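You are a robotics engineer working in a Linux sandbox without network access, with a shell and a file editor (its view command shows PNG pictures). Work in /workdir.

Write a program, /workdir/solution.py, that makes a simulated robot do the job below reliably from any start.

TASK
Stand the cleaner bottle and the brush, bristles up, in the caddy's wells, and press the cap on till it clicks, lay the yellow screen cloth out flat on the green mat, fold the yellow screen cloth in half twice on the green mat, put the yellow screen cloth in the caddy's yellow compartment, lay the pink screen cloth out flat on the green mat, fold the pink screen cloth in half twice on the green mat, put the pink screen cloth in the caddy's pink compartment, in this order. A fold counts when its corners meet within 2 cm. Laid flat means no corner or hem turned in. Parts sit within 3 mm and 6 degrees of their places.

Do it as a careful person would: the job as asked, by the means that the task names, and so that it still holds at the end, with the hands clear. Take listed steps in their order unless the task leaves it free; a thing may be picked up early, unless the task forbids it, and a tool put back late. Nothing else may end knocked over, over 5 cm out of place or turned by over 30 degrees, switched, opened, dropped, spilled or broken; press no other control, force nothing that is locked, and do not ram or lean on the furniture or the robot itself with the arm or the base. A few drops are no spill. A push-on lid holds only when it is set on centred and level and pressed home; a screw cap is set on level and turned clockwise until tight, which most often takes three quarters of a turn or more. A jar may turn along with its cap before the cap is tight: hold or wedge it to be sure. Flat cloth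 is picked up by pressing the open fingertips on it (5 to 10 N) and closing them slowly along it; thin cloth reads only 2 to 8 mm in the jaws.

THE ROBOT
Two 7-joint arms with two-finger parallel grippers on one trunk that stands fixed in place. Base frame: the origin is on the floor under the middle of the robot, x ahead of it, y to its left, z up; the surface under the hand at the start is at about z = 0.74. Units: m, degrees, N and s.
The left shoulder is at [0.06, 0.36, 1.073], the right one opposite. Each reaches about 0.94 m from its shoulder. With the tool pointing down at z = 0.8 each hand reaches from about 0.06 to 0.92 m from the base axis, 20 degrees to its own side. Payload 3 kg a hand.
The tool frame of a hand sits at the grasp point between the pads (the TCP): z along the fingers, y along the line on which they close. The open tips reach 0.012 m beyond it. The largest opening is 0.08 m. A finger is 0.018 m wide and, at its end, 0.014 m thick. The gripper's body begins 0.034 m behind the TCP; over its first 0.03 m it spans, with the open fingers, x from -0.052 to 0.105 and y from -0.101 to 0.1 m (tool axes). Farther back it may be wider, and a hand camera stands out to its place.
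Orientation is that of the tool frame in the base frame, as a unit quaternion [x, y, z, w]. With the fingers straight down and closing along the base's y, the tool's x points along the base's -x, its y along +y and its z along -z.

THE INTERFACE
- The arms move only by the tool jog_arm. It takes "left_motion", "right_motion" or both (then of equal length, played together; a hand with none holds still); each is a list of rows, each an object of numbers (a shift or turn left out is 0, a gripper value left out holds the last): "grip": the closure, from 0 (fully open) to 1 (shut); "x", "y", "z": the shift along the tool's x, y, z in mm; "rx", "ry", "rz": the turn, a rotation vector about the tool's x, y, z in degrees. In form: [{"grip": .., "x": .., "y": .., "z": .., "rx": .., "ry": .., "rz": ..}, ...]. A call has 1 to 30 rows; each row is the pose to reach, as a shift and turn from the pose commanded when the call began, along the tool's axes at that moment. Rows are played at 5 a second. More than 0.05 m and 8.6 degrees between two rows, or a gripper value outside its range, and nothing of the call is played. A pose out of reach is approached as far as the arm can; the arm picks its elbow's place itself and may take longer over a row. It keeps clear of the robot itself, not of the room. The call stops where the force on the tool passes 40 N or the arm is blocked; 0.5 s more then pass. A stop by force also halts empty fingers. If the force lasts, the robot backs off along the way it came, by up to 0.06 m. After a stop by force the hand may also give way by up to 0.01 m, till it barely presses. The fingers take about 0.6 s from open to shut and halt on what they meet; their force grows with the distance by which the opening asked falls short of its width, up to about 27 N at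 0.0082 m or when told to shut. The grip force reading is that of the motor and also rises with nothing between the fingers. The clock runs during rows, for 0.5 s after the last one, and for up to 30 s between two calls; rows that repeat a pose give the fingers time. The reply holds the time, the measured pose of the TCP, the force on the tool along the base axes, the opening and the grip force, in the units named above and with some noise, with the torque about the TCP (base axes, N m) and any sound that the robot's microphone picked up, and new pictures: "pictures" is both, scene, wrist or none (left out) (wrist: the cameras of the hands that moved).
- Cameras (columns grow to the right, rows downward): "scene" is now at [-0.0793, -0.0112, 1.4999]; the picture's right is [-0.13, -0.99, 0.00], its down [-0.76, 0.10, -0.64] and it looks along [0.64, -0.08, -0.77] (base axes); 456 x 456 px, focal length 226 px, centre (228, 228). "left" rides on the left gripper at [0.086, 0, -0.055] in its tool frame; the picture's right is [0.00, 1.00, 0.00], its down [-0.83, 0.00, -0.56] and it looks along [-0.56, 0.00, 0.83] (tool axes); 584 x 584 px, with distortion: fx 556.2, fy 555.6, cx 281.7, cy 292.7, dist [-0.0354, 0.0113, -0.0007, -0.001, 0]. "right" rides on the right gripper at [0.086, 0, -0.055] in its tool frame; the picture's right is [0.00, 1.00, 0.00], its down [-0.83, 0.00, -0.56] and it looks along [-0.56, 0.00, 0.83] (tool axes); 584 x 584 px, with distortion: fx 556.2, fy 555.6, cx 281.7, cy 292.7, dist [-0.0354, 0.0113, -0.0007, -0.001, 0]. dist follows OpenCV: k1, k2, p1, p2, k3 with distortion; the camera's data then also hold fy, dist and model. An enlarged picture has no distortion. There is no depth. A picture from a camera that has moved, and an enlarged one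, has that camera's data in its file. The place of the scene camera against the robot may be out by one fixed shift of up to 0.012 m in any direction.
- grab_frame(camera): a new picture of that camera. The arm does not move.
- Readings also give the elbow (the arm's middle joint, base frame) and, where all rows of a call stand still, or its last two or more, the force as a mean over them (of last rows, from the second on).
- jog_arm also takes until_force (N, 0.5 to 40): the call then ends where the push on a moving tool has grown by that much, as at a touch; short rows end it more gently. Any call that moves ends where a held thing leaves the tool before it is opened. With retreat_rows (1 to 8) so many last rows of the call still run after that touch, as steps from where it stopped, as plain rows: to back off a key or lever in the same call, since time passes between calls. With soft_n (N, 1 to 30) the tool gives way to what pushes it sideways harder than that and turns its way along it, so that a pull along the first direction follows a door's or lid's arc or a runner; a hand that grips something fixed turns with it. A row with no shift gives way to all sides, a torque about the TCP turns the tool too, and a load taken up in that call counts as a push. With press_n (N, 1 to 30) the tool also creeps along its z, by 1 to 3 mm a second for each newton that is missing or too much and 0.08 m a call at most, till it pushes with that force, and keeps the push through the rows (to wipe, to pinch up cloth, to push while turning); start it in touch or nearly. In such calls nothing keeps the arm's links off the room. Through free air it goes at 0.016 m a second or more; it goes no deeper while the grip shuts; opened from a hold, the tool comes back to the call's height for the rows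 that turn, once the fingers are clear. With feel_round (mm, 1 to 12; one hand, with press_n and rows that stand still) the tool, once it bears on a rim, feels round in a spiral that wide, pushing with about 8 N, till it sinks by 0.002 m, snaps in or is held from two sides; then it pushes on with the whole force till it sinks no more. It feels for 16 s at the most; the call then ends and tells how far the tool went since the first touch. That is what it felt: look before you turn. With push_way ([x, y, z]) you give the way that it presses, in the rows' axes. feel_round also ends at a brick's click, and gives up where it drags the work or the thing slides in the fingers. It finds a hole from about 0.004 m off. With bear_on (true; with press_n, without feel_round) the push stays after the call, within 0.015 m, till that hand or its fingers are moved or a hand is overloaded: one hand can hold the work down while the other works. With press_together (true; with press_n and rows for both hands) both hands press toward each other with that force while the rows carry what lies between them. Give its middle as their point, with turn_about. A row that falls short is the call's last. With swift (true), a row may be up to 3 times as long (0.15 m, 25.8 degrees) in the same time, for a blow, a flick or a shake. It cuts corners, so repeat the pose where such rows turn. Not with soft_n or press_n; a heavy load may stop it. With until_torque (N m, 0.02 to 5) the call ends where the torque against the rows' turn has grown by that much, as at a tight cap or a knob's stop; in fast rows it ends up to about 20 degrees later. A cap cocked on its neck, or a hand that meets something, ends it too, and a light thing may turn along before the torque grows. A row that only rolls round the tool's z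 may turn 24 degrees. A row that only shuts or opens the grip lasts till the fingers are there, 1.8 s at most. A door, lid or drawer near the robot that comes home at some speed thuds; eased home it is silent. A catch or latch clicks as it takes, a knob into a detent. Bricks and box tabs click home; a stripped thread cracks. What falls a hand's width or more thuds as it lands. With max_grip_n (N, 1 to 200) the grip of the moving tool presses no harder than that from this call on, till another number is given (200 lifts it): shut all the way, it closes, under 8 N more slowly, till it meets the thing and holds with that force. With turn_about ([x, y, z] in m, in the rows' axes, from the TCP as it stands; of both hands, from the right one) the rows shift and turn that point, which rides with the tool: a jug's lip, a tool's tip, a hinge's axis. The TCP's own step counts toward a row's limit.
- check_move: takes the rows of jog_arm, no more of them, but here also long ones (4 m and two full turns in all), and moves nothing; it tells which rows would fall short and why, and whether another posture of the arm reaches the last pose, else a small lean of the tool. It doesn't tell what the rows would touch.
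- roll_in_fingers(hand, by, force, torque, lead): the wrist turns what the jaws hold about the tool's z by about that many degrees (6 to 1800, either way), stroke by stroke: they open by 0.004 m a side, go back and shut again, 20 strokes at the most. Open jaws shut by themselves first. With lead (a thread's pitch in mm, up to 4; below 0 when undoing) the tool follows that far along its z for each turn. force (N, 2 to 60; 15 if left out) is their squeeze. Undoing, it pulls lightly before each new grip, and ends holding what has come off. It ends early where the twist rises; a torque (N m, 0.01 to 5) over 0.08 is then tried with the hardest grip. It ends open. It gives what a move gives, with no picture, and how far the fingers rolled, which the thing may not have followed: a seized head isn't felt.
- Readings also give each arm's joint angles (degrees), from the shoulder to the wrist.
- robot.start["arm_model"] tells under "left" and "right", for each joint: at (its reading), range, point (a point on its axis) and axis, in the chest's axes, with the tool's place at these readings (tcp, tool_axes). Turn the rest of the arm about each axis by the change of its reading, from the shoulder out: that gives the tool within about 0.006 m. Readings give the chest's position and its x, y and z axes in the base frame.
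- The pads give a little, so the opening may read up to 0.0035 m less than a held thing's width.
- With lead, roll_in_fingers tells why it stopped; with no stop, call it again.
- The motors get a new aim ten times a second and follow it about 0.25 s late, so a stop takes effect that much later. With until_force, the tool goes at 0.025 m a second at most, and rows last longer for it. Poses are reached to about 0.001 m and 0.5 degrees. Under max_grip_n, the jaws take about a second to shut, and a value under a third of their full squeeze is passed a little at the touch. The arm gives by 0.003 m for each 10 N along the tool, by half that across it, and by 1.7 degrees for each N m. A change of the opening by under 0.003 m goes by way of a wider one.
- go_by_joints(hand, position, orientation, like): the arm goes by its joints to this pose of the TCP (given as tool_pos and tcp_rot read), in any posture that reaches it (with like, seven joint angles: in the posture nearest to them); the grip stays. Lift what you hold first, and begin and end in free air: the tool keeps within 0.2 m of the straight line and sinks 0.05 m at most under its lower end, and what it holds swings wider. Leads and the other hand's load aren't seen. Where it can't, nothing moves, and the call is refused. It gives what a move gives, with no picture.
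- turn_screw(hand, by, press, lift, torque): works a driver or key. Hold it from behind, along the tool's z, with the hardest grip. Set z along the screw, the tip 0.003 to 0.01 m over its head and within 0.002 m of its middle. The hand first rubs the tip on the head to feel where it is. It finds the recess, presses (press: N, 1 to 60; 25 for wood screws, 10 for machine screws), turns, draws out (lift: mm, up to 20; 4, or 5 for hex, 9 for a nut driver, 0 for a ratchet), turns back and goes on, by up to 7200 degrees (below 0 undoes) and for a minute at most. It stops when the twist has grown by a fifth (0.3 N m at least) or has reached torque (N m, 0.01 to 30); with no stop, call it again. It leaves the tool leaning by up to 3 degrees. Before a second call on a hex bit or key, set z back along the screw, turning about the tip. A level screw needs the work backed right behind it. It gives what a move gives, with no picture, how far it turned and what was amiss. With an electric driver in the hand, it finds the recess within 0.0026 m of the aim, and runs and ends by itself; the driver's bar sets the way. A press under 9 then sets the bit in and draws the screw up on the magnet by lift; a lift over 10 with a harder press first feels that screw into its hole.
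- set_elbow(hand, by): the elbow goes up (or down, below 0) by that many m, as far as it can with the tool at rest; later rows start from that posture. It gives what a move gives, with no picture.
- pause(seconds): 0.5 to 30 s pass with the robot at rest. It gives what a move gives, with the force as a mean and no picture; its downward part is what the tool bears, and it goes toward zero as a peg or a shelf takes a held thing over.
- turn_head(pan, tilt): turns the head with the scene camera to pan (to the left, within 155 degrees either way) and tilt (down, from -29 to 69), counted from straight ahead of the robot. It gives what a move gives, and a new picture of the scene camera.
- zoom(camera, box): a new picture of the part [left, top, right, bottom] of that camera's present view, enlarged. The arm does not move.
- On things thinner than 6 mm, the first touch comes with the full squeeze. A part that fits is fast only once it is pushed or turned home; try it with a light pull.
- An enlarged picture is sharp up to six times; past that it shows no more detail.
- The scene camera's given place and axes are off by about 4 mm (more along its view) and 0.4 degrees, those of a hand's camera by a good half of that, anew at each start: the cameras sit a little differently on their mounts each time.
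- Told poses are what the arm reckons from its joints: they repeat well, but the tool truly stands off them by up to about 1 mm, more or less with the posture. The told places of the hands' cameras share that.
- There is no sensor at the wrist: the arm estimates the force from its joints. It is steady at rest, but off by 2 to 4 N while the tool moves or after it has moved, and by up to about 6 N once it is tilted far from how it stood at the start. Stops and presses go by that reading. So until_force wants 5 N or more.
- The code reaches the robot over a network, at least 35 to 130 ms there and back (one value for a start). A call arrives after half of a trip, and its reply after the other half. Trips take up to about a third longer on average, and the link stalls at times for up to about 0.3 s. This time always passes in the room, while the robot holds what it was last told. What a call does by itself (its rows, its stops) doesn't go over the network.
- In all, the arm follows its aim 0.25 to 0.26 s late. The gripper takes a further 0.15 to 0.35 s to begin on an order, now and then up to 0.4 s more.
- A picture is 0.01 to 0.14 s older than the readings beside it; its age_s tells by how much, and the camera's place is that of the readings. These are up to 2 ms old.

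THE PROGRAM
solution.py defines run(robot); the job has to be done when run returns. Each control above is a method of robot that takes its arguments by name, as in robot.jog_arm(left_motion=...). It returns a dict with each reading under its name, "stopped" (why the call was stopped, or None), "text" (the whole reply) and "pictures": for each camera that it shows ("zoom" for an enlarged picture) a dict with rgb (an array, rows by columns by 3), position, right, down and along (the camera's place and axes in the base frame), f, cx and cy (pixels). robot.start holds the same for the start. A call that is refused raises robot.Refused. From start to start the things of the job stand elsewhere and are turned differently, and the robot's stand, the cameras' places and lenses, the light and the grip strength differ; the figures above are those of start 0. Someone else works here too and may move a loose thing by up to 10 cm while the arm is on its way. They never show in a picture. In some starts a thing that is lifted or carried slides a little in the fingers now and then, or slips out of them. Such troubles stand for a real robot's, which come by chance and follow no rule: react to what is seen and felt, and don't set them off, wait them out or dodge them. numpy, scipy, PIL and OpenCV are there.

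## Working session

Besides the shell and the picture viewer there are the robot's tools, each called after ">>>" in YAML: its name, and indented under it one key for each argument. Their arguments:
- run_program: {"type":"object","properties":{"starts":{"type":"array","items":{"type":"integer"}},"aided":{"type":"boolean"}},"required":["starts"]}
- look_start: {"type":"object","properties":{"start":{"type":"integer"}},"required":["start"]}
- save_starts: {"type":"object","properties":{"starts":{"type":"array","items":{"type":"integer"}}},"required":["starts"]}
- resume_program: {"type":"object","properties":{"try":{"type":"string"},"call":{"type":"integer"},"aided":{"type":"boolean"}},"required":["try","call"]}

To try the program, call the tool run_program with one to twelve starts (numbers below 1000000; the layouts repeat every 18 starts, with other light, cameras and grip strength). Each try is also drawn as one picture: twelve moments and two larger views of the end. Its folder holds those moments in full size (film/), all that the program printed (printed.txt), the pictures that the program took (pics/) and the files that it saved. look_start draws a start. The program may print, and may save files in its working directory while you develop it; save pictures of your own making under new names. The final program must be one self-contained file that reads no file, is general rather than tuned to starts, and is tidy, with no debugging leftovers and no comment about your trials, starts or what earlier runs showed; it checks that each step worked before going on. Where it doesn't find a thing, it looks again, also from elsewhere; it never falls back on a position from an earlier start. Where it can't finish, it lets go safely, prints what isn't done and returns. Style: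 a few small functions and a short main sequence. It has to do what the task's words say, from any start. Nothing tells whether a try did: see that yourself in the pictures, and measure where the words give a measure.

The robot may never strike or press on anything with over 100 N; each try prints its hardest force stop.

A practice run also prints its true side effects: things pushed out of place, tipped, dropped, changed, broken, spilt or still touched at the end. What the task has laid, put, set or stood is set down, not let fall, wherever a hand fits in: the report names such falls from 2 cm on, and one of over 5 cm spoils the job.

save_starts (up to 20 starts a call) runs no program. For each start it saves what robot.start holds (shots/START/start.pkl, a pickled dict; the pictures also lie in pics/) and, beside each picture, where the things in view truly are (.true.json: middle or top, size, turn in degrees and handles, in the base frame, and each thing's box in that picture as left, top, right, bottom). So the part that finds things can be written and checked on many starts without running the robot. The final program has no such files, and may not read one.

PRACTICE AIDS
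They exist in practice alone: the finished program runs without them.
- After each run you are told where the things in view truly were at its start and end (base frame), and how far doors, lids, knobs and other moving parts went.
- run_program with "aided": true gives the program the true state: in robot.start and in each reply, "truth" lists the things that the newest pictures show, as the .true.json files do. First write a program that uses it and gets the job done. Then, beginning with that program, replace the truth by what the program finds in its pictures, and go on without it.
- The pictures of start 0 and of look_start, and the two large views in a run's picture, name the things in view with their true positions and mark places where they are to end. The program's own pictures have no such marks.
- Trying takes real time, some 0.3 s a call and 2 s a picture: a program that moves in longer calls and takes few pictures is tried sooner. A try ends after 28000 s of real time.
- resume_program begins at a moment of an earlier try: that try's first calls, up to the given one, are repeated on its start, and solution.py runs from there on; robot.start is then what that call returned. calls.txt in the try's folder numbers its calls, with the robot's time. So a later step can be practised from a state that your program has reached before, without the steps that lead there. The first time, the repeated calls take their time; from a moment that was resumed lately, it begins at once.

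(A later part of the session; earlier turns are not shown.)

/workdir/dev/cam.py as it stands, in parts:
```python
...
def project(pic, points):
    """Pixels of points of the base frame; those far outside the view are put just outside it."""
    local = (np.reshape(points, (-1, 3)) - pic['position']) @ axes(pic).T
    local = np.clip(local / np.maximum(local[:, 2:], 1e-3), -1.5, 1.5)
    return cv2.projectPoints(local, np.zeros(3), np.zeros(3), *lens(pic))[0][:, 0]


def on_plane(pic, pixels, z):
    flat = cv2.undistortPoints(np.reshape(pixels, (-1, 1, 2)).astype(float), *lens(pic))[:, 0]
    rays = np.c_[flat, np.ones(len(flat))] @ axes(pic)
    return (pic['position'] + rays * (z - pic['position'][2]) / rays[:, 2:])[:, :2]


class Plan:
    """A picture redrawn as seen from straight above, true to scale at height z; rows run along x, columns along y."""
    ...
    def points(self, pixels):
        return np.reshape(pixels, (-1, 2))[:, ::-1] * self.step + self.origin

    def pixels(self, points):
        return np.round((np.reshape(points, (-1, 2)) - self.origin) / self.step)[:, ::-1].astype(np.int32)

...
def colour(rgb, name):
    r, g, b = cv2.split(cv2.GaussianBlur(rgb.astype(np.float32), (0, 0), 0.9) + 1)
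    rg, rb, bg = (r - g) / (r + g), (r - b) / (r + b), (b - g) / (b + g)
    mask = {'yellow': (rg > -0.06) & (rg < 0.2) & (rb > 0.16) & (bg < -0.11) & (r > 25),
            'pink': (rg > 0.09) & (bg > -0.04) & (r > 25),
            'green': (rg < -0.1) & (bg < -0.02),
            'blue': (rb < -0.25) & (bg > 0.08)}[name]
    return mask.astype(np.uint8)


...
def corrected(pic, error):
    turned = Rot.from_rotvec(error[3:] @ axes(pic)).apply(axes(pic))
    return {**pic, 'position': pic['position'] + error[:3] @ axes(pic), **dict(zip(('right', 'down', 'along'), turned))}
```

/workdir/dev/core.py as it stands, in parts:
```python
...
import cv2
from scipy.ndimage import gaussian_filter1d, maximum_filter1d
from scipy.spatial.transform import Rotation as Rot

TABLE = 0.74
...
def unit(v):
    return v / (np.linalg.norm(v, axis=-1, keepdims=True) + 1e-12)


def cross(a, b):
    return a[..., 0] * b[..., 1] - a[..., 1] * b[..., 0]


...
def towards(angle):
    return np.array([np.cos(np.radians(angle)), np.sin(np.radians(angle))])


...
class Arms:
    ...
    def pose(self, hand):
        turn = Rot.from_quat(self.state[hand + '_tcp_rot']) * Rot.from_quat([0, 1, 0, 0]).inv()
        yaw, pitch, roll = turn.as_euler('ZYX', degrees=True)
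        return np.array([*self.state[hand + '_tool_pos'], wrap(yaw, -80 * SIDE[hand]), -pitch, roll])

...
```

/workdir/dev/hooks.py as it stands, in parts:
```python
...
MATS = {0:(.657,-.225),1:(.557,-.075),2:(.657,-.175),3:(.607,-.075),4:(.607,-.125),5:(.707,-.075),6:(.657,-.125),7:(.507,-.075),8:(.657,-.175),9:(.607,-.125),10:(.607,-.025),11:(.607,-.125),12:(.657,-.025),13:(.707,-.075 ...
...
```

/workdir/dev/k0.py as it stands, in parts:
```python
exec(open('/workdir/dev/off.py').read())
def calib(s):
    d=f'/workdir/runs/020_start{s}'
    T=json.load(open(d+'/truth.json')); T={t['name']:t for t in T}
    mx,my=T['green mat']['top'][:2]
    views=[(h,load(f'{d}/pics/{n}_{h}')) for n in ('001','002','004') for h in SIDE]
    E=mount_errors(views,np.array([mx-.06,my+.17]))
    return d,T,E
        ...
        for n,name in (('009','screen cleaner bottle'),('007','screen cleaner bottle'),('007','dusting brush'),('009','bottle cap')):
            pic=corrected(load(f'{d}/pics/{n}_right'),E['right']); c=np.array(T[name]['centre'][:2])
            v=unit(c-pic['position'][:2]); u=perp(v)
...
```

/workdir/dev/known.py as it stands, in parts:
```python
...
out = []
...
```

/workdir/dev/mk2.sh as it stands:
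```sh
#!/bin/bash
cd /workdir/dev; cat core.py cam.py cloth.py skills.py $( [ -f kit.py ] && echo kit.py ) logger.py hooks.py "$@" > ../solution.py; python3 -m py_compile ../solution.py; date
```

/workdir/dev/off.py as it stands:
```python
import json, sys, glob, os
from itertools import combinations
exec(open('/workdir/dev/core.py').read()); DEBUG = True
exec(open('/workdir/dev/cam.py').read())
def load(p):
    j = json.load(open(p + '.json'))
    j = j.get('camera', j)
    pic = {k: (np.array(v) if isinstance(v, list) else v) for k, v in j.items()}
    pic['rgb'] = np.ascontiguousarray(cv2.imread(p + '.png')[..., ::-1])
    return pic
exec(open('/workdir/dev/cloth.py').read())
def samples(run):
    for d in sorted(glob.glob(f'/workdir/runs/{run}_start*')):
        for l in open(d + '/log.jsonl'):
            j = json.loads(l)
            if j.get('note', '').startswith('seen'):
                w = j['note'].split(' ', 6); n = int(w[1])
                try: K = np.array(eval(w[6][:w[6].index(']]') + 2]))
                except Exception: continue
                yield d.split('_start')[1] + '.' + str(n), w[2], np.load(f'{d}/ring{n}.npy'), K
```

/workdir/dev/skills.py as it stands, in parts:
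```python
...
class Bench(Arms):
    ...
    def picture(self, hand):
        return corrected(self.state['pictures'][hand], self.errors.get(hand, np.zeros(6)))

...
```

View /workdir/view/a.png

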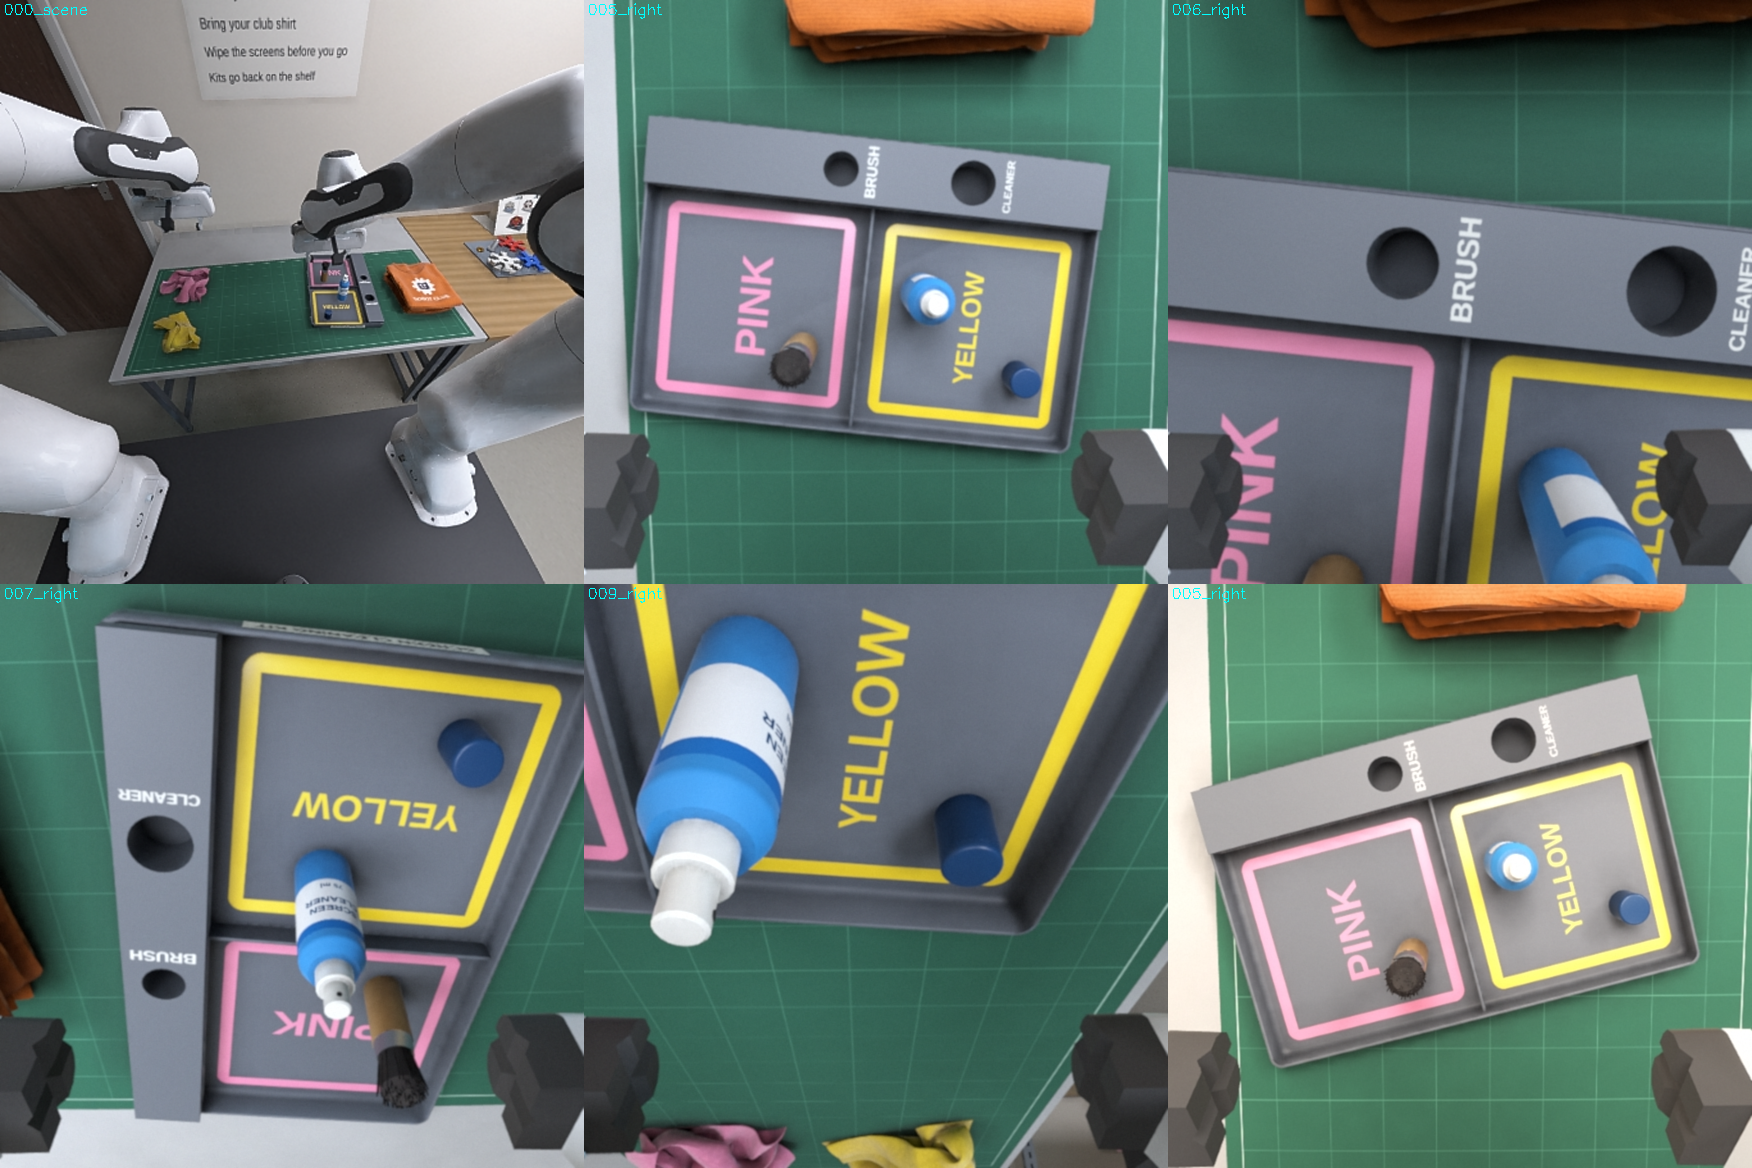

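```bash
cd /workdir; ls runs/020_start15/pics/*right.png runs/020_start7/pics/*right.png | xargs -n1 basename | tr '\n' ' '; python3 - <<'E'
s=open('/workdir/dev/k0.py').read()
s=s.replace("for n in ('001','002','004') for h","for n in names(s)[1:4] for h").replace("def calib(s):","def names(s): return [os.path.basename(p)[:3] for p in sorted(glob.glob(f'/workdir/runs/020_start{s}/pics/*right.png'))]\ndef calib(s):")
s=s.replace("pics/{n}_right'),E","pics/{names(s)[7 if n==\"009\" else 6]}_right'),E")
open('/workdir/dev/k0.py','w').write(s)
E
python3 dev/k0.py | cut -c1-100
```

```text
000_right.png 001_right.png 003_right.png 004_right.png 005_right.png 006_right.png 007_right.png 009_right.png 000_right.png 001_right.png 002_right.png 004_right.png 005_right.png 006_right.png 007_right.png 009_right.png {'cleaning caddy': {'name': 'cleaning caddy', 'centre': [0.638, -0.298, 0.758], 'size': [0.255, 0.39
{'cleaning caddy': {'name': 'cleaning caddy', 'centre': [0.693, -0.237, 0.758], 'size': [0.255, 0.39
```

View /workdir/view/a.png

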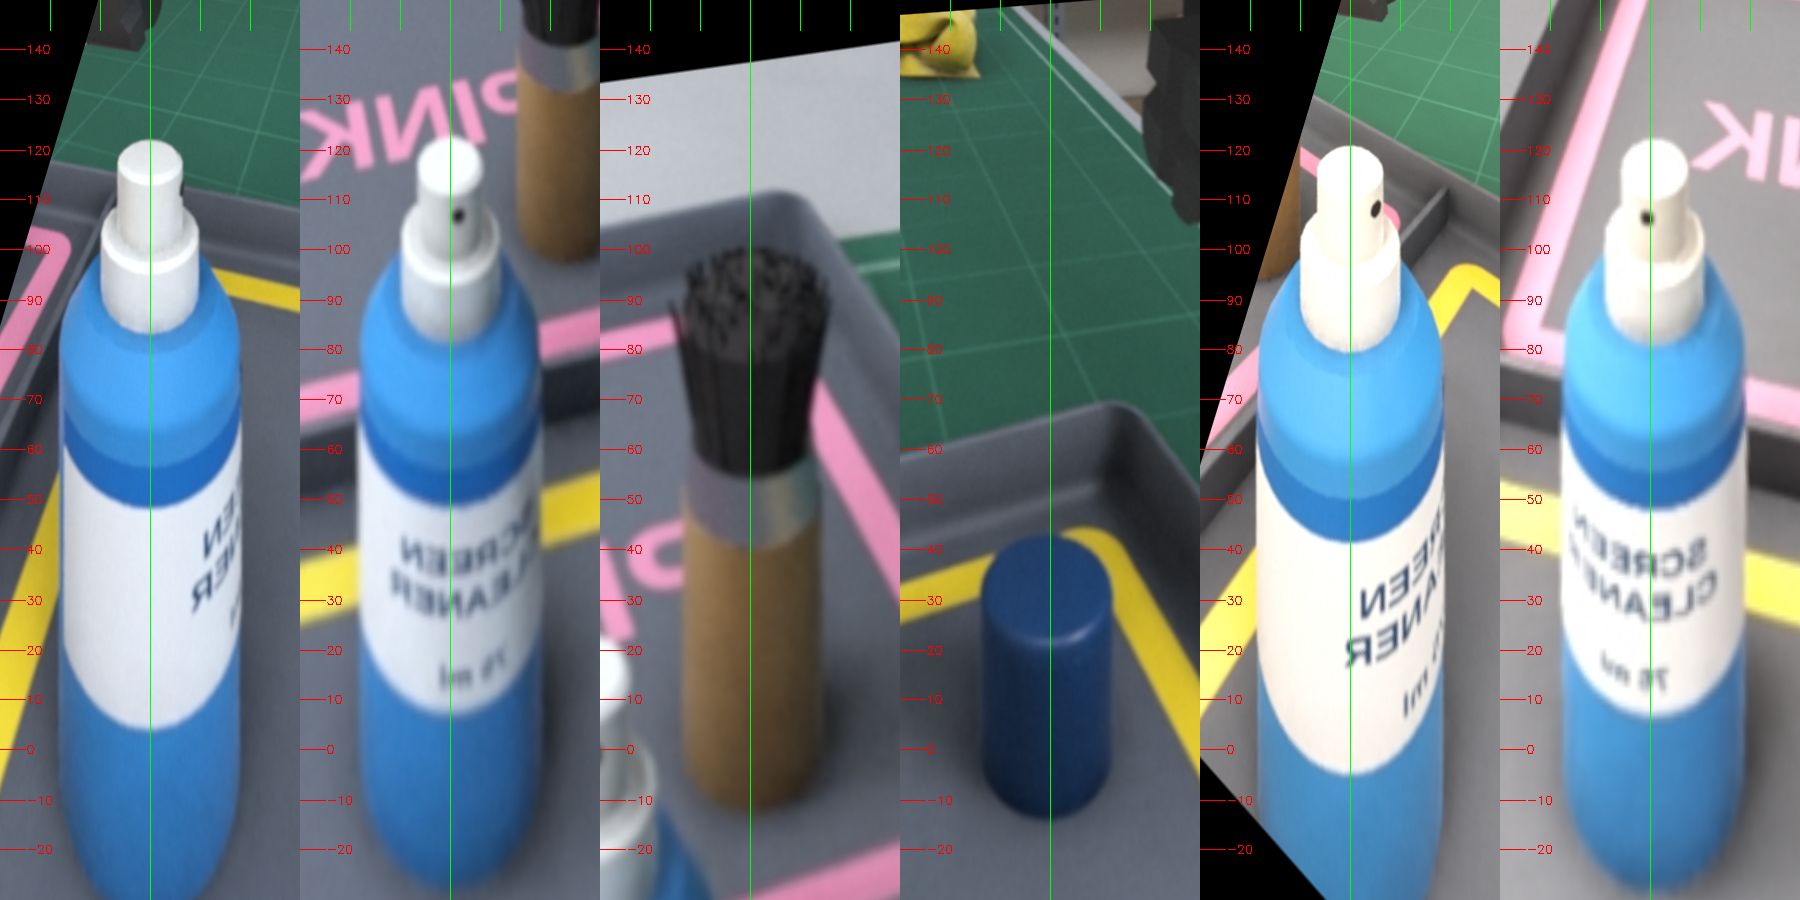

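```bash
cd /workdir; cat > dev/k1.py <<'E'
exec(open('/workdir/dev/k0.py').read().split("if __name__")[0])
d,T,E=calib(4)
pic=corrected(load(f'{d}/pics/005_right'),E['right']); c=np.array(T['cleaning caddy']['centre'][:2]); a=T['cleaning caddy']['yaw']+90
for s in (4,15,7):
    d,T,E=calib(s); c=np.array(T['cleaning caddy']['centre'][:2]); a=T['cleaning caddy']['yaw']+90
    pic=corrected(load(f'{d}/pics/005_right'),E['right'])
    loc=lambda P:(P-c)@np.array([towards(a),towards(a+90)]).T
    plan=Plan(pic,c,.26,.744,.0005)
    for n in ('yellow','pink'):
        m=colour(plan.rgb,n); cs,h=cv2.findContours(m,cv2.RETR_LIST,cv2.CHAIN_APPROX_NONE)
        for k in sorted(cs,key=cv2.contourArea)[-2:]:
            r=cv2.minAreaRect((loc(plan.points(k))*1000).astype(np.float32)); print(s,n,np.round(r[0],1),np.round(r[1],1),round(r[2],1))
    for n in ('005','006'):
        pic=corrected(load(f'{d}/pics/{n}_right'),E['right'])
        plan=Plan(pic,c,.26,.776,.0005); g=cv2.GaussianBlur(plan.rgb[...,1],(0,0),1)
        for w in ((-.08,-.1),(.03,-.1)):
            p=c+towards(a)*w[0]+towards(a+90)*w[1]; u,v=plan.pixels(p)[0]
            sub=g[v-52:v+52,u-52:u+52]; lev=np.median(np.r_[sub[:,0],sub[0],sub[-1],sub[:,-1]])
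            k=max(cv2.findContours((sub<lev*.75).astype(np.uint8),cv2.RETR_EXTERNAL,cv2.CHAIN_APPROX_NONE)[0],key=cv2.contourArea)
            e=cv2.fitEllipse(k); print('  well',n,(loc(plan.points(np.array(e[0])+(u-52,v-52)))*1000).round(1),np.round(e[1],1)/2+.5, lev, sub.min(), sub[52,52])
E
python3 dev/k1.py; ls shots | tr '\n' ' '; ls shots/0 shots/0/pics
```

```text
4 yellow [-97.1  28.2] [152.  147.4] 89.5
4 yellow [-97.2  28.4] [174. 169.] 89.6
4 pink [96.  23.4] [158.3 147.8] 89.7
4 pink [96.6 27. ] [174.3 169.4] 89.5
  well 005 [[-80.9 -96. ]] [37.15 37.4 ] 158.0 17 49
  well 005 [[ 28.9 -96.8]] [29.2 29.3] 157.0 22 42
  well 006 [[-80.8 -95.8]] [37.05 37.4 ] 129.0 13 41
  well 006 [[ 28.8 -96.6]] [29.2  29.35] 128.0 9 42
15 yellow [-127.3 -205.9] [ 49.5 269.5] 75.9
15 yellow [-97.1  26.8] [169.5 174.3] 0.4
15 pink [97.1 61.2] [23.3 28.2] 89.0
15 pink [96.9 27.8] [170.  175.4] 0.1
  well 005 [[-79.4 -97.5]] [37.2  37.65] 194.0 38 71
  well 005 [[ 30.7 -97.1]] [29.2  29.25] 185.0 29 57
  well 006 [[-80.  -97.6]] [37.5  37.55] 199.0 30 79
  well 006 [[ 30.2 -97.1]] [29.3  29.35] 186.0 31 69
7 yellow [-97.7  27.9] [151.5 146.5] 89.9
7 yellow [-97.8  28. ] [174.8 169.8] 89.9
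7 pink [96.2 27.5] [147.1 151.7] 0.1
7 pink [96.4 27.7] [175.  169.7] 89.9
  well 005 [[-80.7 -96.4]] [37.3 37.6] 164.0 26 52
  well 005 [[ 29.3 -96.6]] [29.3  29.55] 163.0 22 43
  well 006 [[-80.8 -96.1]] [37.3  37.45] 152.0 18 52
  well 006 [[ 29.1 -96.5]] [29.25 29.35] 149.0 15 48
0 1 10 11 12 13 14 15 16 17 2 3 4 5 6 7 8 9 shots/0:
pics
start.pkl

shots/0/pics:
000_left.json
000_left.png
000_left.true.json
000_right.json
000_right.png
000_right.true.json
000_scene.json
000_scene.png
000_scene.true.json
```

```bash
cd /workdir; cat > dev/things.py <<'E'


# ---------------------------------------------------------------- finding the mat, the caddy and its parts

FLOOR, RIM = TABLE + 0.004, TABLE + 0.036       # of the caddy
COMPARTMENTS = {'yellow': (-0.097, 0.0275), 'pink': (0.097, 0.0275)}        # in the caddy's own axes

# sections: heights and radii in mm from the bottom up, and whether the section shows the colour
Part = namedtuple('Part', 'name colour sections grip_height grip_width well')
BOTTLE = Part('bottle', 'blue', [(1, 18, 28, 18, 1), (28, 18, 66, 18, 0), (66, 18, 80, 18, 1), (80, 18, 91, 12, 1),
                                 (91, 10, 102, 10, 0), (102, 6.5, 118, 6.5, 0)], 0.1045, 0.02, (-0.08, -0.097))
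BRUSH = Part('brush', 'wood', [(1, 14, 52, 14, 1), (52, 14, 65, 14, 0), (65, 12, 93, 15, 0)], 0.064, 0.028, (0.03, -0.097))
CAP = Part('cap', 'blue', [(0, 13.2, 32.5, 13.2, 1)], 0.022, 0.0265, None)

Sighting = namedtuple('Sighting', 'foot axis match')
UP = np.array([0.0, 0.0, 1.0])


def mat_bounds(pic, centre, half):
    """Near, far and left edge of as much of the mat as a picture shows."""
    plan = Plan(pic, centre, half, step=half / 300)
    mask = cv2.morphologyEx(colour(plan.rgb, 'green'), cv2.MORPH_CLOSE, np.ones((5, 5), np.uint8))
    points = plan.points(np.argwhere(cv2.morphologyEx(mask, cv2.MORPH_OPEN, np.ones((5, 5), np.uint8)))[:, ::-1])
    if len(points) * plan.step ** 2 < 0.05:
        return None
    return np.array([*np.percentile(points[:, 0], [0.5, 99.5]), np.percentile(points[:, 1], 99.7)])


def in_caddy(caddy, points):
    """Base frame places of points given in the axes of a caddy at (x, y, angle)."""
    return caddy[:2] + np.asarray(points) @ np.array([towards(caddy[2]), towards(caddy[2] + 90)])


def rectangle(middle, half_x, half_y):
    return np.asarray(middle) + np.array([(-1, -1), (1, -1), (1, 1), (-1, 1)]) * (half_x, half_y)


def printed_frame(name, margin=0.0):
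    corners = rectangle(COMPARTMENTS[name], 0.0815 + margin, 0.079 + margin)
    return np.linspace(corners, np.roll(corners, -1, axis=0), 30, endpoint=False).reshape(-1, 2)


def caddy_pose(pic, centre, half):
    """The caddy's (x, y, angle) by the coloured frames on its floor, and how well they match, from 0 to 1."""
    plan = Plan(pic, centre, half, FLOOR, half / 250)
    masks = {name: colour(plan.rgb, name).astype(np.float32) for name in COMPARTMENTS}

    def match(poses, blurred):
        total = 0
        for name, mask in blurred.items():
            for margin, weight in ((0, 0.5), (0.013, -0.5)):
                cells = (poses[:, None, :2] + in_caddy(np.r_[0, 0, poses[0, 2]], printed_frame(name, margin)) - plan.origin) / plan.step
                total = total + weight * map_coordinates(mask, cells.transpose(2, 0, 1), order=1).mean(axis=1)
        return total

    def blur(width):
        return {name: cv2.GaussianBlur(mask, (0, 0), width / plan.step) for name, mask in masks.items()}

    coarse, fine = blur(0.005), blur(0.003)
    grid = np.stack(np.meshgrid(*[np.arange(0.1 - half, half - 0.1, 0.012)] * 2), axis=-1).reshape(-1, 2) + centre[:2]
    grid = grid[match_seeds(plan, masks, grid)]
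    if not len(grid):
        return None, 0.0
    poses = [np.c_[grid, np.full(len(grid), angle)] for angle in range(-40, 41, 4)]
    start = np.vstack(poses)[np.argmax(np.concatenate([match(batch, coarse) for batch in poses]))]
    best = descend(lambda pose: -match(pose[None], fine)[0], start, [0.004, 0.004, 1.5])
    return best, float(match(best[None], masks)[0])


def match_seeds(plan, masks, grid):
    """Which places have both colours close by."""
    u, v = plan.pixels(grid).T
    return np.all([cv2.distanceTransform((mask == 0).astype(np.uint8), cv2.DIST_L2, 3)[v, u] * plan.step < 0.05
                   for mask in masks.values()], axis=0)


def descend(cost, start, steps):
    simplex = np.vstack([np.zeros(len(steps)), np.eye(len(steps))])
    found = minimize(lambda x: cost(start + x * steps), simplex[0], method='Nelder-Mead',
                     options={'initial_simplex': simplex, 'xatol': 0.02, 'fatol': 1, 'maxfev': 150})
    return start + found.x * steps


def painted(pic, part, foot, axis):
    """The part as the camera would see it: 2 where it has its colour, 1 elsewhere on it."""
    side = unit(np.cross(axis, [0.3, 0.5, 0.1]))
    angles = np.linspace(0, 2 * np.pi, 20, endpoint=False)[:, None]
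    circle = np.cos(angles) * side + np.sin(angles) * np.cross(axis, side)
    rings = np.array([section[:4] for section in part.sections]).reshape(-1, 2, 1, 1) / 1000
    pixels = project(pic, foot + rings[:, 0] * axis + rings[:, 1] * circle).reshape(len(part.sections), -1, 2)
    image = np.zeros(pic['rgb'].shape[:2], np.uint8)
    for section, points in zip(part.sections, pixels):
        cv2.fillConvexPoly(image, cv2.convexHull(np.round(points * 16).astype(np.int32)), 1 + section[4], shift=4)
    return image


def agreement(mask, image):
    """From 0 to 1: how well the coloured pixels on and around a painted part agree with it."""
    x, y, width, height = cv2.boundingRect(image)
    window = np.s_[max(y - 8, 0):y + height + 8, max(x - 8, 0):x + width + 8]
    mask, image = mask[window] > 0, image[window]
    around = (cv2.dilate(image, np.ones((13, 13), np.uint8)) > 0) & (image == 0)
    return np.sum(mask & (image == 2)) / (np.sum(image == 2) + np.sum(mask & around) + 50)


def sight(pic, part, base=FLOOR, behind=()):
    """Where a part stands in a picture. behind: painted things of the same colour, to be left out."""
    mask = cv2.morphologyEx(colour(pic['rgb'], part.colour), cv2.MORPH_OPEN, np.ones((3, 3), np.uint8))
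    for image in behind:
        mask[cv2.dilate(image, np.ones((9, 9), np.uint8)) > 0] = 0
    stats, middles = cv2.connectedComponentsWithStats(mask)[2:]
    blobs = [middles[i] for i in 1 + np.argsort(-stats[1:, cv2.CC_STAT_AREA])[:4]]
    heights = [(low + high) / 2000 for low, _, high, _, coloured in part.sections if coloured]
    seeds = [on_plane(pic, blob, base + height)[0] for blob in blobs for height in heights]

    def cost(place):
        return -agreement(mask, painted(pic, part, np.r_[place, base], UP))
    found = [descend(cost, seed, [0.004, 0.004]) for seed in sorted(seeds, key=cost)[:2]]
    return max((Sighting(np.r_[place, base], UP, -cost(place)) for place in found), key=lambda s: s.match, default=None)
E
python3 - <<'E'
s=open('/workdir/dev/core.py').read()
s=s.replace("from scipy.ndimage import gaussian_filter1d, maximum_filter1d\n","from scipy.ndimage import gaussian_filter1d, map_coordinates, maximum_filter1d\nfrom scipy.optimize import minimize\n")
open('/workdir/dev/core.py','w').write(s)
s=open('/workdir/dev/cam.py').read()
s=s.replace("""            'green':""","""            'wood': (rg > 0.06) & (rg < 0.25) & (bg < -0.1) & (bg > -0.38) & (r > 25),
            'green':""")
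open('/workdir/dev/cam.py','w').write(s)
s=open('/workdir/dev/off.py').read()
s=s.replace("exec(open('/workdir/dev/cloth.py').read())","exec(open('/workdir/dev/cloth.py').read()); exec(open('/workdir/dev/things.py').read())")
open('/workdir/dev/off.py','w').write(s)
E
sed -i 's/cam.py cloth.py/cam.py things.py cloth.py/' dev/mk2.sh
cat > dev/k2.py <<'E'
exec(open('/workdir/dev/k0.py').read().split("if __name__")[0])
import time,pickle
exec(open('/workdir/dev/hooks.py').read())
for s in range(18):
    pic=load(f'/workdir/shots/{s}/pics/000_scene'); T=json.load(open(f'/workdir/shots/{s}/pics/000_scene.true.json'))
    T=T if isinstance(T,list) else list(T.values())[0]; T={t['name']:t for t in T}
    t=time.time(); b=mat_bounds(pic,(0.65,0),.75); mx,my=MATS[s]
    p,q=caddy_pose(pic,np.array([0.65,-.15]),.5); c=T['cleaning caddy']
    print(s,((b-(mx-.25,mx+.25,my+.585))*1000).round(),None if p is None else ((p-(*c['centre'][:2],c['yaw']+90))*(1000,1000,1)).round(),round(q,2),round(time.time()-t,2))
for s in (4,15,7):
    d,T,E=calib(s); c=T['cleaning caddy']; 
    for n in names(s)[4:]:
        pic=corrected(load(f'{d}/pics/{n}_right'),E['right']); t=time.time()
        p,q=caddy_pose(pic,np.array(c['centre'][:2])+.03,.3)
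        o=f"{s} {n} caddy {None if p is None else ((p-(*c['centre'][:2],c['yaw']+90))*(1000,1000,1)).round(1)} {q:.2f}"
        b=sight(pic,BOTTLE)
        for part,nm in((BOTTLE,'screen cleaner bottle'),(BRUSH,'dusting brush'),(CAP,'bottle cap')):
            f=sight(pic,part,behind=[painted(pic,BOTTLE,b.foot,b.axis)] if part is CAP else ())
            o+=f" | {part.name} "+('-' if f is None else f"{((f.foot[:2]-T[nm]['centre'][:2])*1000).round(1)} {f.match:.2f}")
        print(o,round(time.time()-t,2))
E
python3 dev/k2.py
```

```text
Traceback (most recent call last):
  File "/workdir/dev/k2.py", line 6, in <module>
    T=T if isinstance(T,list) else list(T.values())[0]; T={t['name']:t for t in T}
                                                                                ^
TypeError: 'float' object is not iterable
```

```bash
cd /workdir; python3 -c "
import json;T=json.load(open('shots/0/pics/000_scene.true.json'));print({k:type(v) for k,v in T.items()})"; sed -i "s/else list(T.values())\[0\]/else [v for v in T.values() if isinstance(v,list)][0]/" dev/k2.py; python3 dev/k2.py
```

```text
{'time_s': <class 'float'>, 'things': <class 'list'>}
0 [ 5. 13.  0.] [14. -9. -1.] 0.55 0.12
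1 [ 1. -2.  0.] [0. 1. 0.] 0.63 0.11
2 [ 5. -2. 13.] [ 4. 12.  2.] 0.64 0.12
3 [6. 1. 0.] [ 6. -1.  2.] 0.59 0.12
4 [ 1. -4. -7.] [ -2. -12.  -2.] 0.63 0.12
5 [ 21.  16. -10.] [ 19. -16.  -4.] 0.35 0.13
6 [ 1. -7. -2.] [-1.  3. -0.] 0.62 0.11
7 [11.  6.  0.] [ 9. -1. -0.] 0.67 0.12
8 [20. 15. -5.] [19. -2.  1.] 0.51 0.12
9 [ -2. -12.   0.] [-2. -3. -2.] 0.53 0.12
10 [ 1. -9.  3.] [-1.  6.  0.] 0.67 0.11
11 [  3.   1. -10.] [  1. -11.   0.] 0.64 0.11
12 [ 8. 11.  0.] [10. -5.  1.] 0.59 0.13
13 [11.  8. 10.] [12. 14.  0.] 0.49 0.14
14 [  8.  -2. -12.] [ 4. -5. -0.] 0.77 0.11
15 [  5.  -7. -12.] [2. 2. 0.] 0.57 0.11
16 [ 8. -2. -5.] [ 3.  4. -0.] 0.53 0.27
17 [ 3. -5. -0.] [2. 2. 2.] 0.58 0.12
4 005 caddy [-0.5  0.2 -0.4] 0.99 | bottle [-0.4  0.7] 0.88 | brush [-120.7 -301.8] 0.58 | cap [0.6 1. ] 0.81 0.19
4 006 caddy [-0.5 -2.  -0.5] 0.36 | bottle [-0.   1.3] 0.93 | brush [-0.1  2. ] 0.91 | cap - 0.19
4 007 caddy [-0.4 -0.4 -0.6] 0.88 | bottle [1.7 0. ] 0.88 | brush [0.7 0.2] 0.81 | cap [-0.4  0.2] 0.92 0.22
4 009 caddy [ 1.3  3.1 -0.9] 0.33 | bottle [0.9 2.3] 0.89 | brush [-169.   632.4] 0.29 | cap [0.4 1. ] 0.92 0.18
15 005 caddy [-0.2 -0.3  0.2] 0.84 | bottle [-0.8  0.3] 0.75 | brush [ -79.  -319.3] 0.64 | cap [0.2 2. ] 0.53 0.19
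15 006 caddy [ 0.2 -3.6  0. ] 0.37 | bottle [-1.6  1.3] 0.85 | brush [ -90.3 -298.3] 0.06 | cap - 0.17
15 007 caddy [ 0.3 -0.5  0.1] 0.65 | bottle [0.7 0.6] 0.81 | brush [0.7 0.5] 0.91 | cap [3.9 3.6] 0.63 0.22
15 009 caddy [-0.8  1.9  0.1] 0.27 | bottle [0.4 0.9] 0.92 | brush [ 0.3 -1.1] 0.96 | cap [-0.6 -0. ] 0.48 0.23
7 005 caddy [-0.7  0.3 -0.1] 1.00 | bottle [-0.8  1.2] 0.84 | brush [ -43.3 -317.5] 0.46 | cap [-0.7  1.8] 0.70 0.2
7 006 caddy [-0.6 -1.8 -0.2] 0.36 | bottle [-1.1  2.4] 0.89 | brush [-0.2  1.7] 0.77 | cap - 0.21
7 007 caddy [ 0.5  0.  -0.1] 0.88 | bottle [1.8 0.8] 0.89 | brush [1.5 0.7] 0.91 | cap [-0.   0.6] 0.82 0.22
7 009 caddy [ 0.1  2.7 -1. ] 0.34 | bottle [0.  2.5] 0.90 | brush [-138.5  530.1] 0.48 | cap [-0.9  0.8] 0.55 0.21
```

```bash
cd /workdir; cat > dev/k3.py <<'E'
exec(open('/workdir/dev/k0.py').read().split("if __name__")[0])
for s in (4,15,7):
    d,T,E=calib(s); c=T['cleaning caddy']; cad=np.array([*c['centre'][:2],c['yaw']+90])
    for n in (names(s)[4],names(s)[6],names(s)[7]):
        pic=corrected(load(f'{d}/pics/{n}_right'),E['right'])
        pts=in_caddy(cad,np.random.uniform((-.19,-.12),(.19,.12),(400,2))); uv=project(pic,np.c_[pts,np.full(400,FLOOR)]).astype(int); uv=uv[((uv>=0)&(uv<584)).all(1)]
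        grey=np.median(pic['rgb'][uv[:,1],uv[:,0]],0); im=cv2.GaussianBlur(pic['rgb'].astype(np.float32),(0,0),.9)/grey*110+1
        o=f'{s} {n} grey {grey}'
        for part,nm in((BOTTLE,'screen cleaner bottle'),(BRUSH,'dusting brush'),(CAP,'bottle cap')):
            m=cv2.erode((painted(pic,part,np.r_[T[nm]['centre'][:2],FLOOR],UP)==2).astype(np.uint8),np.ones((5,5)))>0
            if m.sum()<20: continue
            r,g,b=im[m].T; f=lambda x:np.percentile(x,[3,50,97]).round(2).tolist()
            o+=f'\n    {part.name} rg {f((r-g)/(r+g))} rb {f((r-b)/(r+b))} bg {f((b-g)/(b+g))} max {f(np.maximum(r,b).round())}'
        print(o)
        if n==names(s)[4]:
            for nm,m in (('yellow',cv2.erode(colour(pic['rgb'],'yellow'),np.ones((5,5)))>0),('orange',(im[...,0]>1.8*im[...,1])&(im[...,1]>1.3*im[...,2])&(im[...,0]>40))):
                r,g,b=im[m].T; print(f'    {nm} rg {f((r-g)/(r+g))} rb {f((r-b)/(r+b))} bg {f((b-g)/(b+g))} max {f(np.maximum(r,b).round())}')
E
python3 dev/k3.py
```

```text
4 005 grey [130. 138. 150.]
    bottle rg [-0.37, -0.32, -0.22] rb [-0.5, -0.44, -0.35] bg [0.12, 0.15, 0.16] max [95.0, 165.0, 188.0]
    brush rg [0.09, 0.11, 0.13] rb [0.2, 0.26, 0.29] bg [-0.17, -0.15, -0.11] max [104.9, 129.0, 146.0]
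    cap rg [-0.27, -0.21, -0.08] rb [-0.45, -0.39, -0.2] bg [0.11, 0.19, 0.21] max [55.0, 103.0, 116.07]
    yellow rg [0.04, 0.07, 0.09] rb [0.3, 0.55, 0.65] bg [-0.6, -0.5, -0.25] max [171.67, 209.0, 217.0]
    orange rg [0.29, 0.31, 0.41] rb [0.55, 0.6, 0.8] bg [-0.58, -0.37, -0.31] max [42.0, 86.0, 197.0]
4 007 grey [116. 124. 136.]
    bottle rg [-0.48, -0.36, -0.02] rb [-0.64, -0.5, -0.04] bg [0.02, 0.17, 0.24] max [92.0, 152.0, 204.8]
    brush rg [0.11, 0.14, 0.16] rb [0.26, 0.36, 0.39] bg [-0.25, -0.22, -0.16] max [56.0, 91.0, 143.0]
    cap rg [-0.29, -0.24, -0.11] rb [-0.47, -0.42, -0.24] bg [0.13, 0.2, 0.21] max [54.0, 100.0, 113.53]
4 009 grey [ 94.5 109.  116.5]
    bottle rg [-0.46, -0.31, 0.06] rb [-0.63, -0.46, 0.07] bg [-0.01, 0.17, 0.24] max [133.0, 203.0, 264.0]
    cap rg [-0.27, -0.23, -0.07] rb [-0.47, -0.42, -0.2] bg [0.13, 0.21, 0.23] max [51.0, 82.0, 114.0]
15 005 grey [169.  164.5 165. ]
    bottle rg [-0.34, -0.28, -0.22] rb [-0.45, -0.39, -0.32] bg [0.1, 0.13, 0.14] max [114.0, 155.0, 171.0]
    brush rg [0.1, 0.11, 0.12] rb [0.24, 0.28, 0.3] bg [-0.19, -0.17, -0.14] max [98.47, 115.0, 133.53]
    cap rg [-0.19, -0.17, -0.06] rb [-0.35, -0.31, -0.14] bg [0.08, 0.16, 0.17] max [54.0, 110.0, 118.0]
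    yellow rg [-0.01, -0.01, 0.18] rb [0.2, 0.31, 0.41] bg [-0.37, -0.28, -0.19] max [163.0, 167.0, 167.0]
    orange rg [0.29, 0.35, 0.38] rb [0.54, 0.69, 0.75] bg [-0.52, -0.45, -0.29] max [52.0, 72.0, 127.38]
15 007 grey [171.  165.5 166. ]
    bottle rg [-0.42, -0.34, -0.08] rb [-0.59, -0.47, -0.14] bg [0.06, 0.16, 0.23] max [103.0, 143.0, 170.0]
    brush rg [0.11, 0.14, 0.15] rb [0.28, 0.35, 0.38] bg [-0.25, -0.22, -0.17] max [62.0, 86.0, 126.0]
    cap rg [-0.22, -0.18, -0.07] rb [-0.39, -0.33, -0.15] bg [0.09, 0.16, 0.18] max [57.0, 108.0, 120.0]
15 009 grey [145.  147.5 141.5]
    bottle rg [-0.42, -0.31, -0.11] rb [-0.6, -0.45, -0.24] bg [0.12, 0.17, 0.24] max [134.0, 186.0, 199.0]
    brush rg [0.13, 0.16, 0.17] rb [0.25, 0.35, 0.37] bg [-0.22, -0.2, -0.12] max [74.0, 94.0, 109.0]
    cap rg [-0.21, -0.11, -0.04] rb [-0.4, -0.27, -0.14] bg [0.1, 0.16, 0.21] max [54.0, 90.0, 146.0]
7 005 grey [136.5 138.  140. ]
    bottle rg [-0.38, -0.32, -0.19] rb [-0.5, -0.45, -0.29] bg [0.11, 0.15, 0.16] max [114.0, 162.0, 191.9]
    brush rg [0.1, 0.12, 0.13] rb [0.22, 0.28, 0.31] bg [-0.18, -0.17, -0.12] max [102.0, 122.0, 140.0]
    cap rg [-0.2, -0.17, -0.08] rb [-0.37, -0.32, -0.18] bg [0.1, 0.16, 0.18] max [53.0, 106.0, 112.0]
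    yellow rg [0.01, 0.05, 0.08] rb [0.26, 0.54, 0.63] bg [-0.6, -0.5, -0.22] max [180.0, 205.0, 206.0]
    orange rg [0.29, 0.33, 0.38] rb [0.56, 0.67, 0.78] bg [-0.56, -0.43, -0.32] max [52.0, 84.0, 200.0]
7 007 grey [129. 131. 132.]
    bottle rg [-0.46, -0.35, -0.05] rb [-0.63, -0.49, -0.1] bg [0.06, 0.17, 0.24] max [99.0, 140.0, 200.0]
    brush rg [0.13, 0.15, 0.16] rb [0.29, 0.37, 0.4] bg [-0.25, -0.23, -0.17] max [58.0, 86.0, 130.0]
    cap rg [-0.24, -0.2, -0.09] rb [-0.41, -0.37, -0.21] bg [0.12, 0.18, 0.2] max [45.0, 100.0, 109.0]
7 009 grey [110.  115.5 115. ]
    bottle rg [-0.46, -0.32, 0.03] rb [-0.63, -0.47, 0.05] bg [-0.01, 0.17, 0.24] max [130.0, 189.0, 237.0]
    cap rg [-0.26, -0.17, -0.02] rb [-0.45, -0.33, -0.1] bg [0.08, 0.17, 0.22] max [45.0, 65.0, 136.0]
```

```bash
cd /workdir; python3 - <<'E'
s=open('/workdir/dev/cam.py').read()
s=s.replace("""(rg > 0.06) & (rg < 0.25) & (bg < -0.1) & (bg > -0.38) & (r > 25),""","""(rg > 0.08) & (rg < 0.22) & (bg < -0.08) & (bg > -0.3) & (r > 25) & (r < 165),""")
s=s.replace("(rb < -0.25) & (bg > 0.08)","(rb < -0.15) & (bg > 0.07)")
open('/workdir/dev/cam.py','w').write(s)
s=open('/workdir/dev/things.py').read()
s=s.replace('''def painted(''','''def balanced(pic, caddy):
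    """The picture with its colours scaled so that the caddy is a middle grey."""
    points = in_caddy(caddy, list(product(np.linspace(-0.19, 0.19, 30), np.linspace(-0.12, 0.12, 20))))
    pixels = project(pic, np.c_[points, np.full(len(points), FLOOR)]).astype(int)
    u, v = pixels[np.all((pixels >= 0) & (pixels < len(pic['rgb'])), axis=1)].T
    grey = np.median(pic['rgb'][v, u] if len(u) > 20 else pic['rgb'].reshape(-1, 3), axis=0)
    return {**pic, 'rgb': pic['rgb'] * (110 / (grey + 1))}


def sunk(part):
    """What shows of a part that stands in its well."""
    depth = (RIM - FLOOR) * 1000
    return part._replace(sections=[(max(low, depth), *rest) for low, *rest in part.sections if rest[1] > depth])


def painted(''')
open('/workdir/dev/things.py','w').write(s)
s=open('/workdir/dev/k2.py').read()
s=s.replace("        b=sight(pic,BOTTLE)","        pic=balanced(pic,p); b=sight(pic,BOTTLE)").replace("for s in range(18)","for s in range(0)")
open('/workdir/dev/k2.py','w').write(s)
E
python3 dev/k2.py; cat dev/mock.py
```

```text
4 005 caddy [-0.5  0.2 -0.4] 0.99 | bottle [-0.4  0.7] 0.88 | brush [0.6 1.9] 0.77 | cap [-0.2  1.4] 0.83 0.18
4 006 caddy [-0.5 -2.  -0.5] 0.36 | bottle [0.  1.3] 0.93 | brush [0.2 1.2] 0.95 | cap - 0.17
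4 007 caddy [-0.4 -0.4 -0.6] 0.88 | bottle [2.3 0.1] 0.88 | brush [0.6 0.8] 0.89 | cap [-0.3  0.3] 0.94 0.23
4 009 caddy [ 1.3  3.1 -0.9] 0.33 | bottle [1.1 2.4] 0.89 | brush [-453.1  685.3] 0.16 | cap [0.4 1. ] 0.93 0.19
15 005 caddy [-0.2 -0.3  0.2] 0.84 | bottle [-1.   0.6] 0.90 | brush [0.4 1.1] 0.74 | cap [-0.9  1.4] 0.82 0.19
15 006 caddy [ 0.2 -3.6  0. ] 0.37 | bottle [-1.5  1. ] 0.91 | brush - | cap - 0.15
15 007 caddy [ 0.3 -0.5  0.1] 0.65 | bottle [1.4 0.8] 0.87 | brush [0.3 0.6] 0.92 | cap [-0.9  1.2] 0.90 0.21
15 009 caddy [-0.8  1.9  0.1] 0.27 | bottle [0.4 0.9] 0.92 | brush [ 0.1 -1.1] 0.96 | cap [-0.5 -0.4] 0.82 0.23
7 005 caddy [-0.7  0.3 -0.1] 1.00 | bottle [-1.2  1.5] 0.90 | brush [-0.   1.6] 0.77 | cap [-0.6  0.9] 0.86 0.18
7 006 caddy [-0.6 -1.8 -0.2] 0.36 | bottle [-0.9  2.1] 0.92 | brush [-0.3  1.4] 0.78 | cap - 0.19
7 007 caddy [ 0.5  0.  -0.1] 0.88 | bottle [1.7 0.7] 0.89 | brush [1.1 0.6] 0.93 | cap [-0.3  0.6] 0.93 0.21
7 009 caddy [ 0.1  2.7 -1. ] 0.34 | bottle [-0.1  2.3] 0.90 | brush [-354.1  553.6] 0.79 | cap [-0.9  0.6] 0.68 0.2
"""Kinematic stand-in used only to catch crashes before a real try."""
import sys, os, pickle, numpy as np, cv2, random
from scipy.spatial.transform import Rotation as Rot
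os.makedirs('/tmp/mock', exist_ok=True); os.chdir('/tmp/mock')
S = {}; exec(compile(open('/workdir/solution.py').read(), 'solution.py', 'exec'), S)
class Refused(Exception): pass
class Robot:
    Refused = Refused
    def __init__(s, n, seed):
        s.start = pickle.load(open(f'/workdir/shots/{n}/start.pkl', 'rb')); s.rng = np.random.default_rng(seed)
        import json, glob
        s.start['truth'] = json.load(open(glob.glob(f'/workdir/shots/{n}/**/*scene.true.json', recursive=True)[0]))
        if isinstance(s.start['truth'], dict): s.start['truth'] = [v for v in s.start['truth'].values() if isinstance(v, list)][0]
        s.st = {k: v for k, v in s.start.items() if k != 'pictures'}; s.calls = 0
        s.mx, s.my = [t for t in s.start['truth'] if t['name'] == 'green mat'][0]['top'][:2]
    def pic(s, h):
        R = Rot.from_quat(s.st[h + '_tcp_rot']); p = dict(s.start['pictures'][h])
        p.update(position=np.array(s.st[h + '_tool_pos']) + R.apply([.086, 0, -.055]), right=R.apply([0, 1, 0]), down=R.apply([-.829, 0, -.559]), along=R.apply([-.559, 0, .829]))
        im = np.zeros((584, 584, 3), np.uint8); im[:] = (60, 120, 90)
        for col, c in (((200, 170, 50), (s.mx - .08, s.my + .2)), ((220, 110, 150), (s.mx + .15, s.my + .45))):
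            q = np.array([[-1, -1], [1, -1], [1, 1], [-1, 1]]) * .148; k = s.rng.integers(4)
            if col[0] == 220: q = q * .5
            if k == 1: q = np.array([q[0], q[1], q[2], q[2] * .6 + q[3] * .4])
            if k == 2: q = q * s.rng.uniform(.3, 1, (4, 2))
            if k == 3: q = q[:3]
            a = s.rng.normal() * .4; q = q @ np.array([[np.cos(a), np.sin(a)], [-np.sin(a), np.cos(a)]]) + c
            cv2.fillPoly(im, [S['project'](p, np.c_[q, np.full(len(q), .74)]).astype(np.int32)], col)
        p['rgb'] = im
        return p
    def jog_arm(s, pictures=None, **kw):
        s.calls += 1; moved = []
        assert len({len(kw[k]) for k in kw if k.endswith('_motion')}) == 1
        for h in ('left', 'right'):
            rows = kw.get(h + '_motion')
            if rows is None: continue
            assert 1 <= len(rows) <= 30; moved.append(h)
            p0, R0 = np.array(s.st[h + '_tool_pos']), Rot.from_quat(s.st[h + '_tcp_rot']); lp, lr = np.zeros(3), Rot.identity()
            for r in rows:
                p, q = np.array([r.get(k, 0) for k in 'xyz']) / 1000, Rot.from_rotvec([r.get('r' + k, 0) for k in 'xyz'], degrees=True)
                assert np.isfinite(p).all() and np.linalg.norm(p - lp) <= .05 and np.degrees((lr.inv() * q).magnitude()) <= 8.6, (p - lp, np.degrees((lr.inv() * q).magnitude()))
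                lp, lr = p, q
                if 'grip' in r: s.st[h + '_width'] = max(.08 * (1 - r['grip']), .0026 if s.rng.random() < .93 else 0)
            s.st[h + '_tool_pos'], s.st[h + '_tcp_rot'] = p0 + R0.apply(lp), (R0 * lr).as_quat()
        s.st['time'] += .2 * len(rows or kw[moved[0] + '_motion']) + .6
        return {**s.st, 'truth': s.start['truth'], 'stopped': None, 'text': '', 'pictures': {h: s.pic(h) for h in moved} if pictures else {}}
for n in map(int, sys.argv[1:]):
    S['_S'].clear(); S['_S']['n'] = 0
    r = Robot(n, n); S['run'](r); print(n, 'calls', r.calls, 'time', round(r.st['time']))
```

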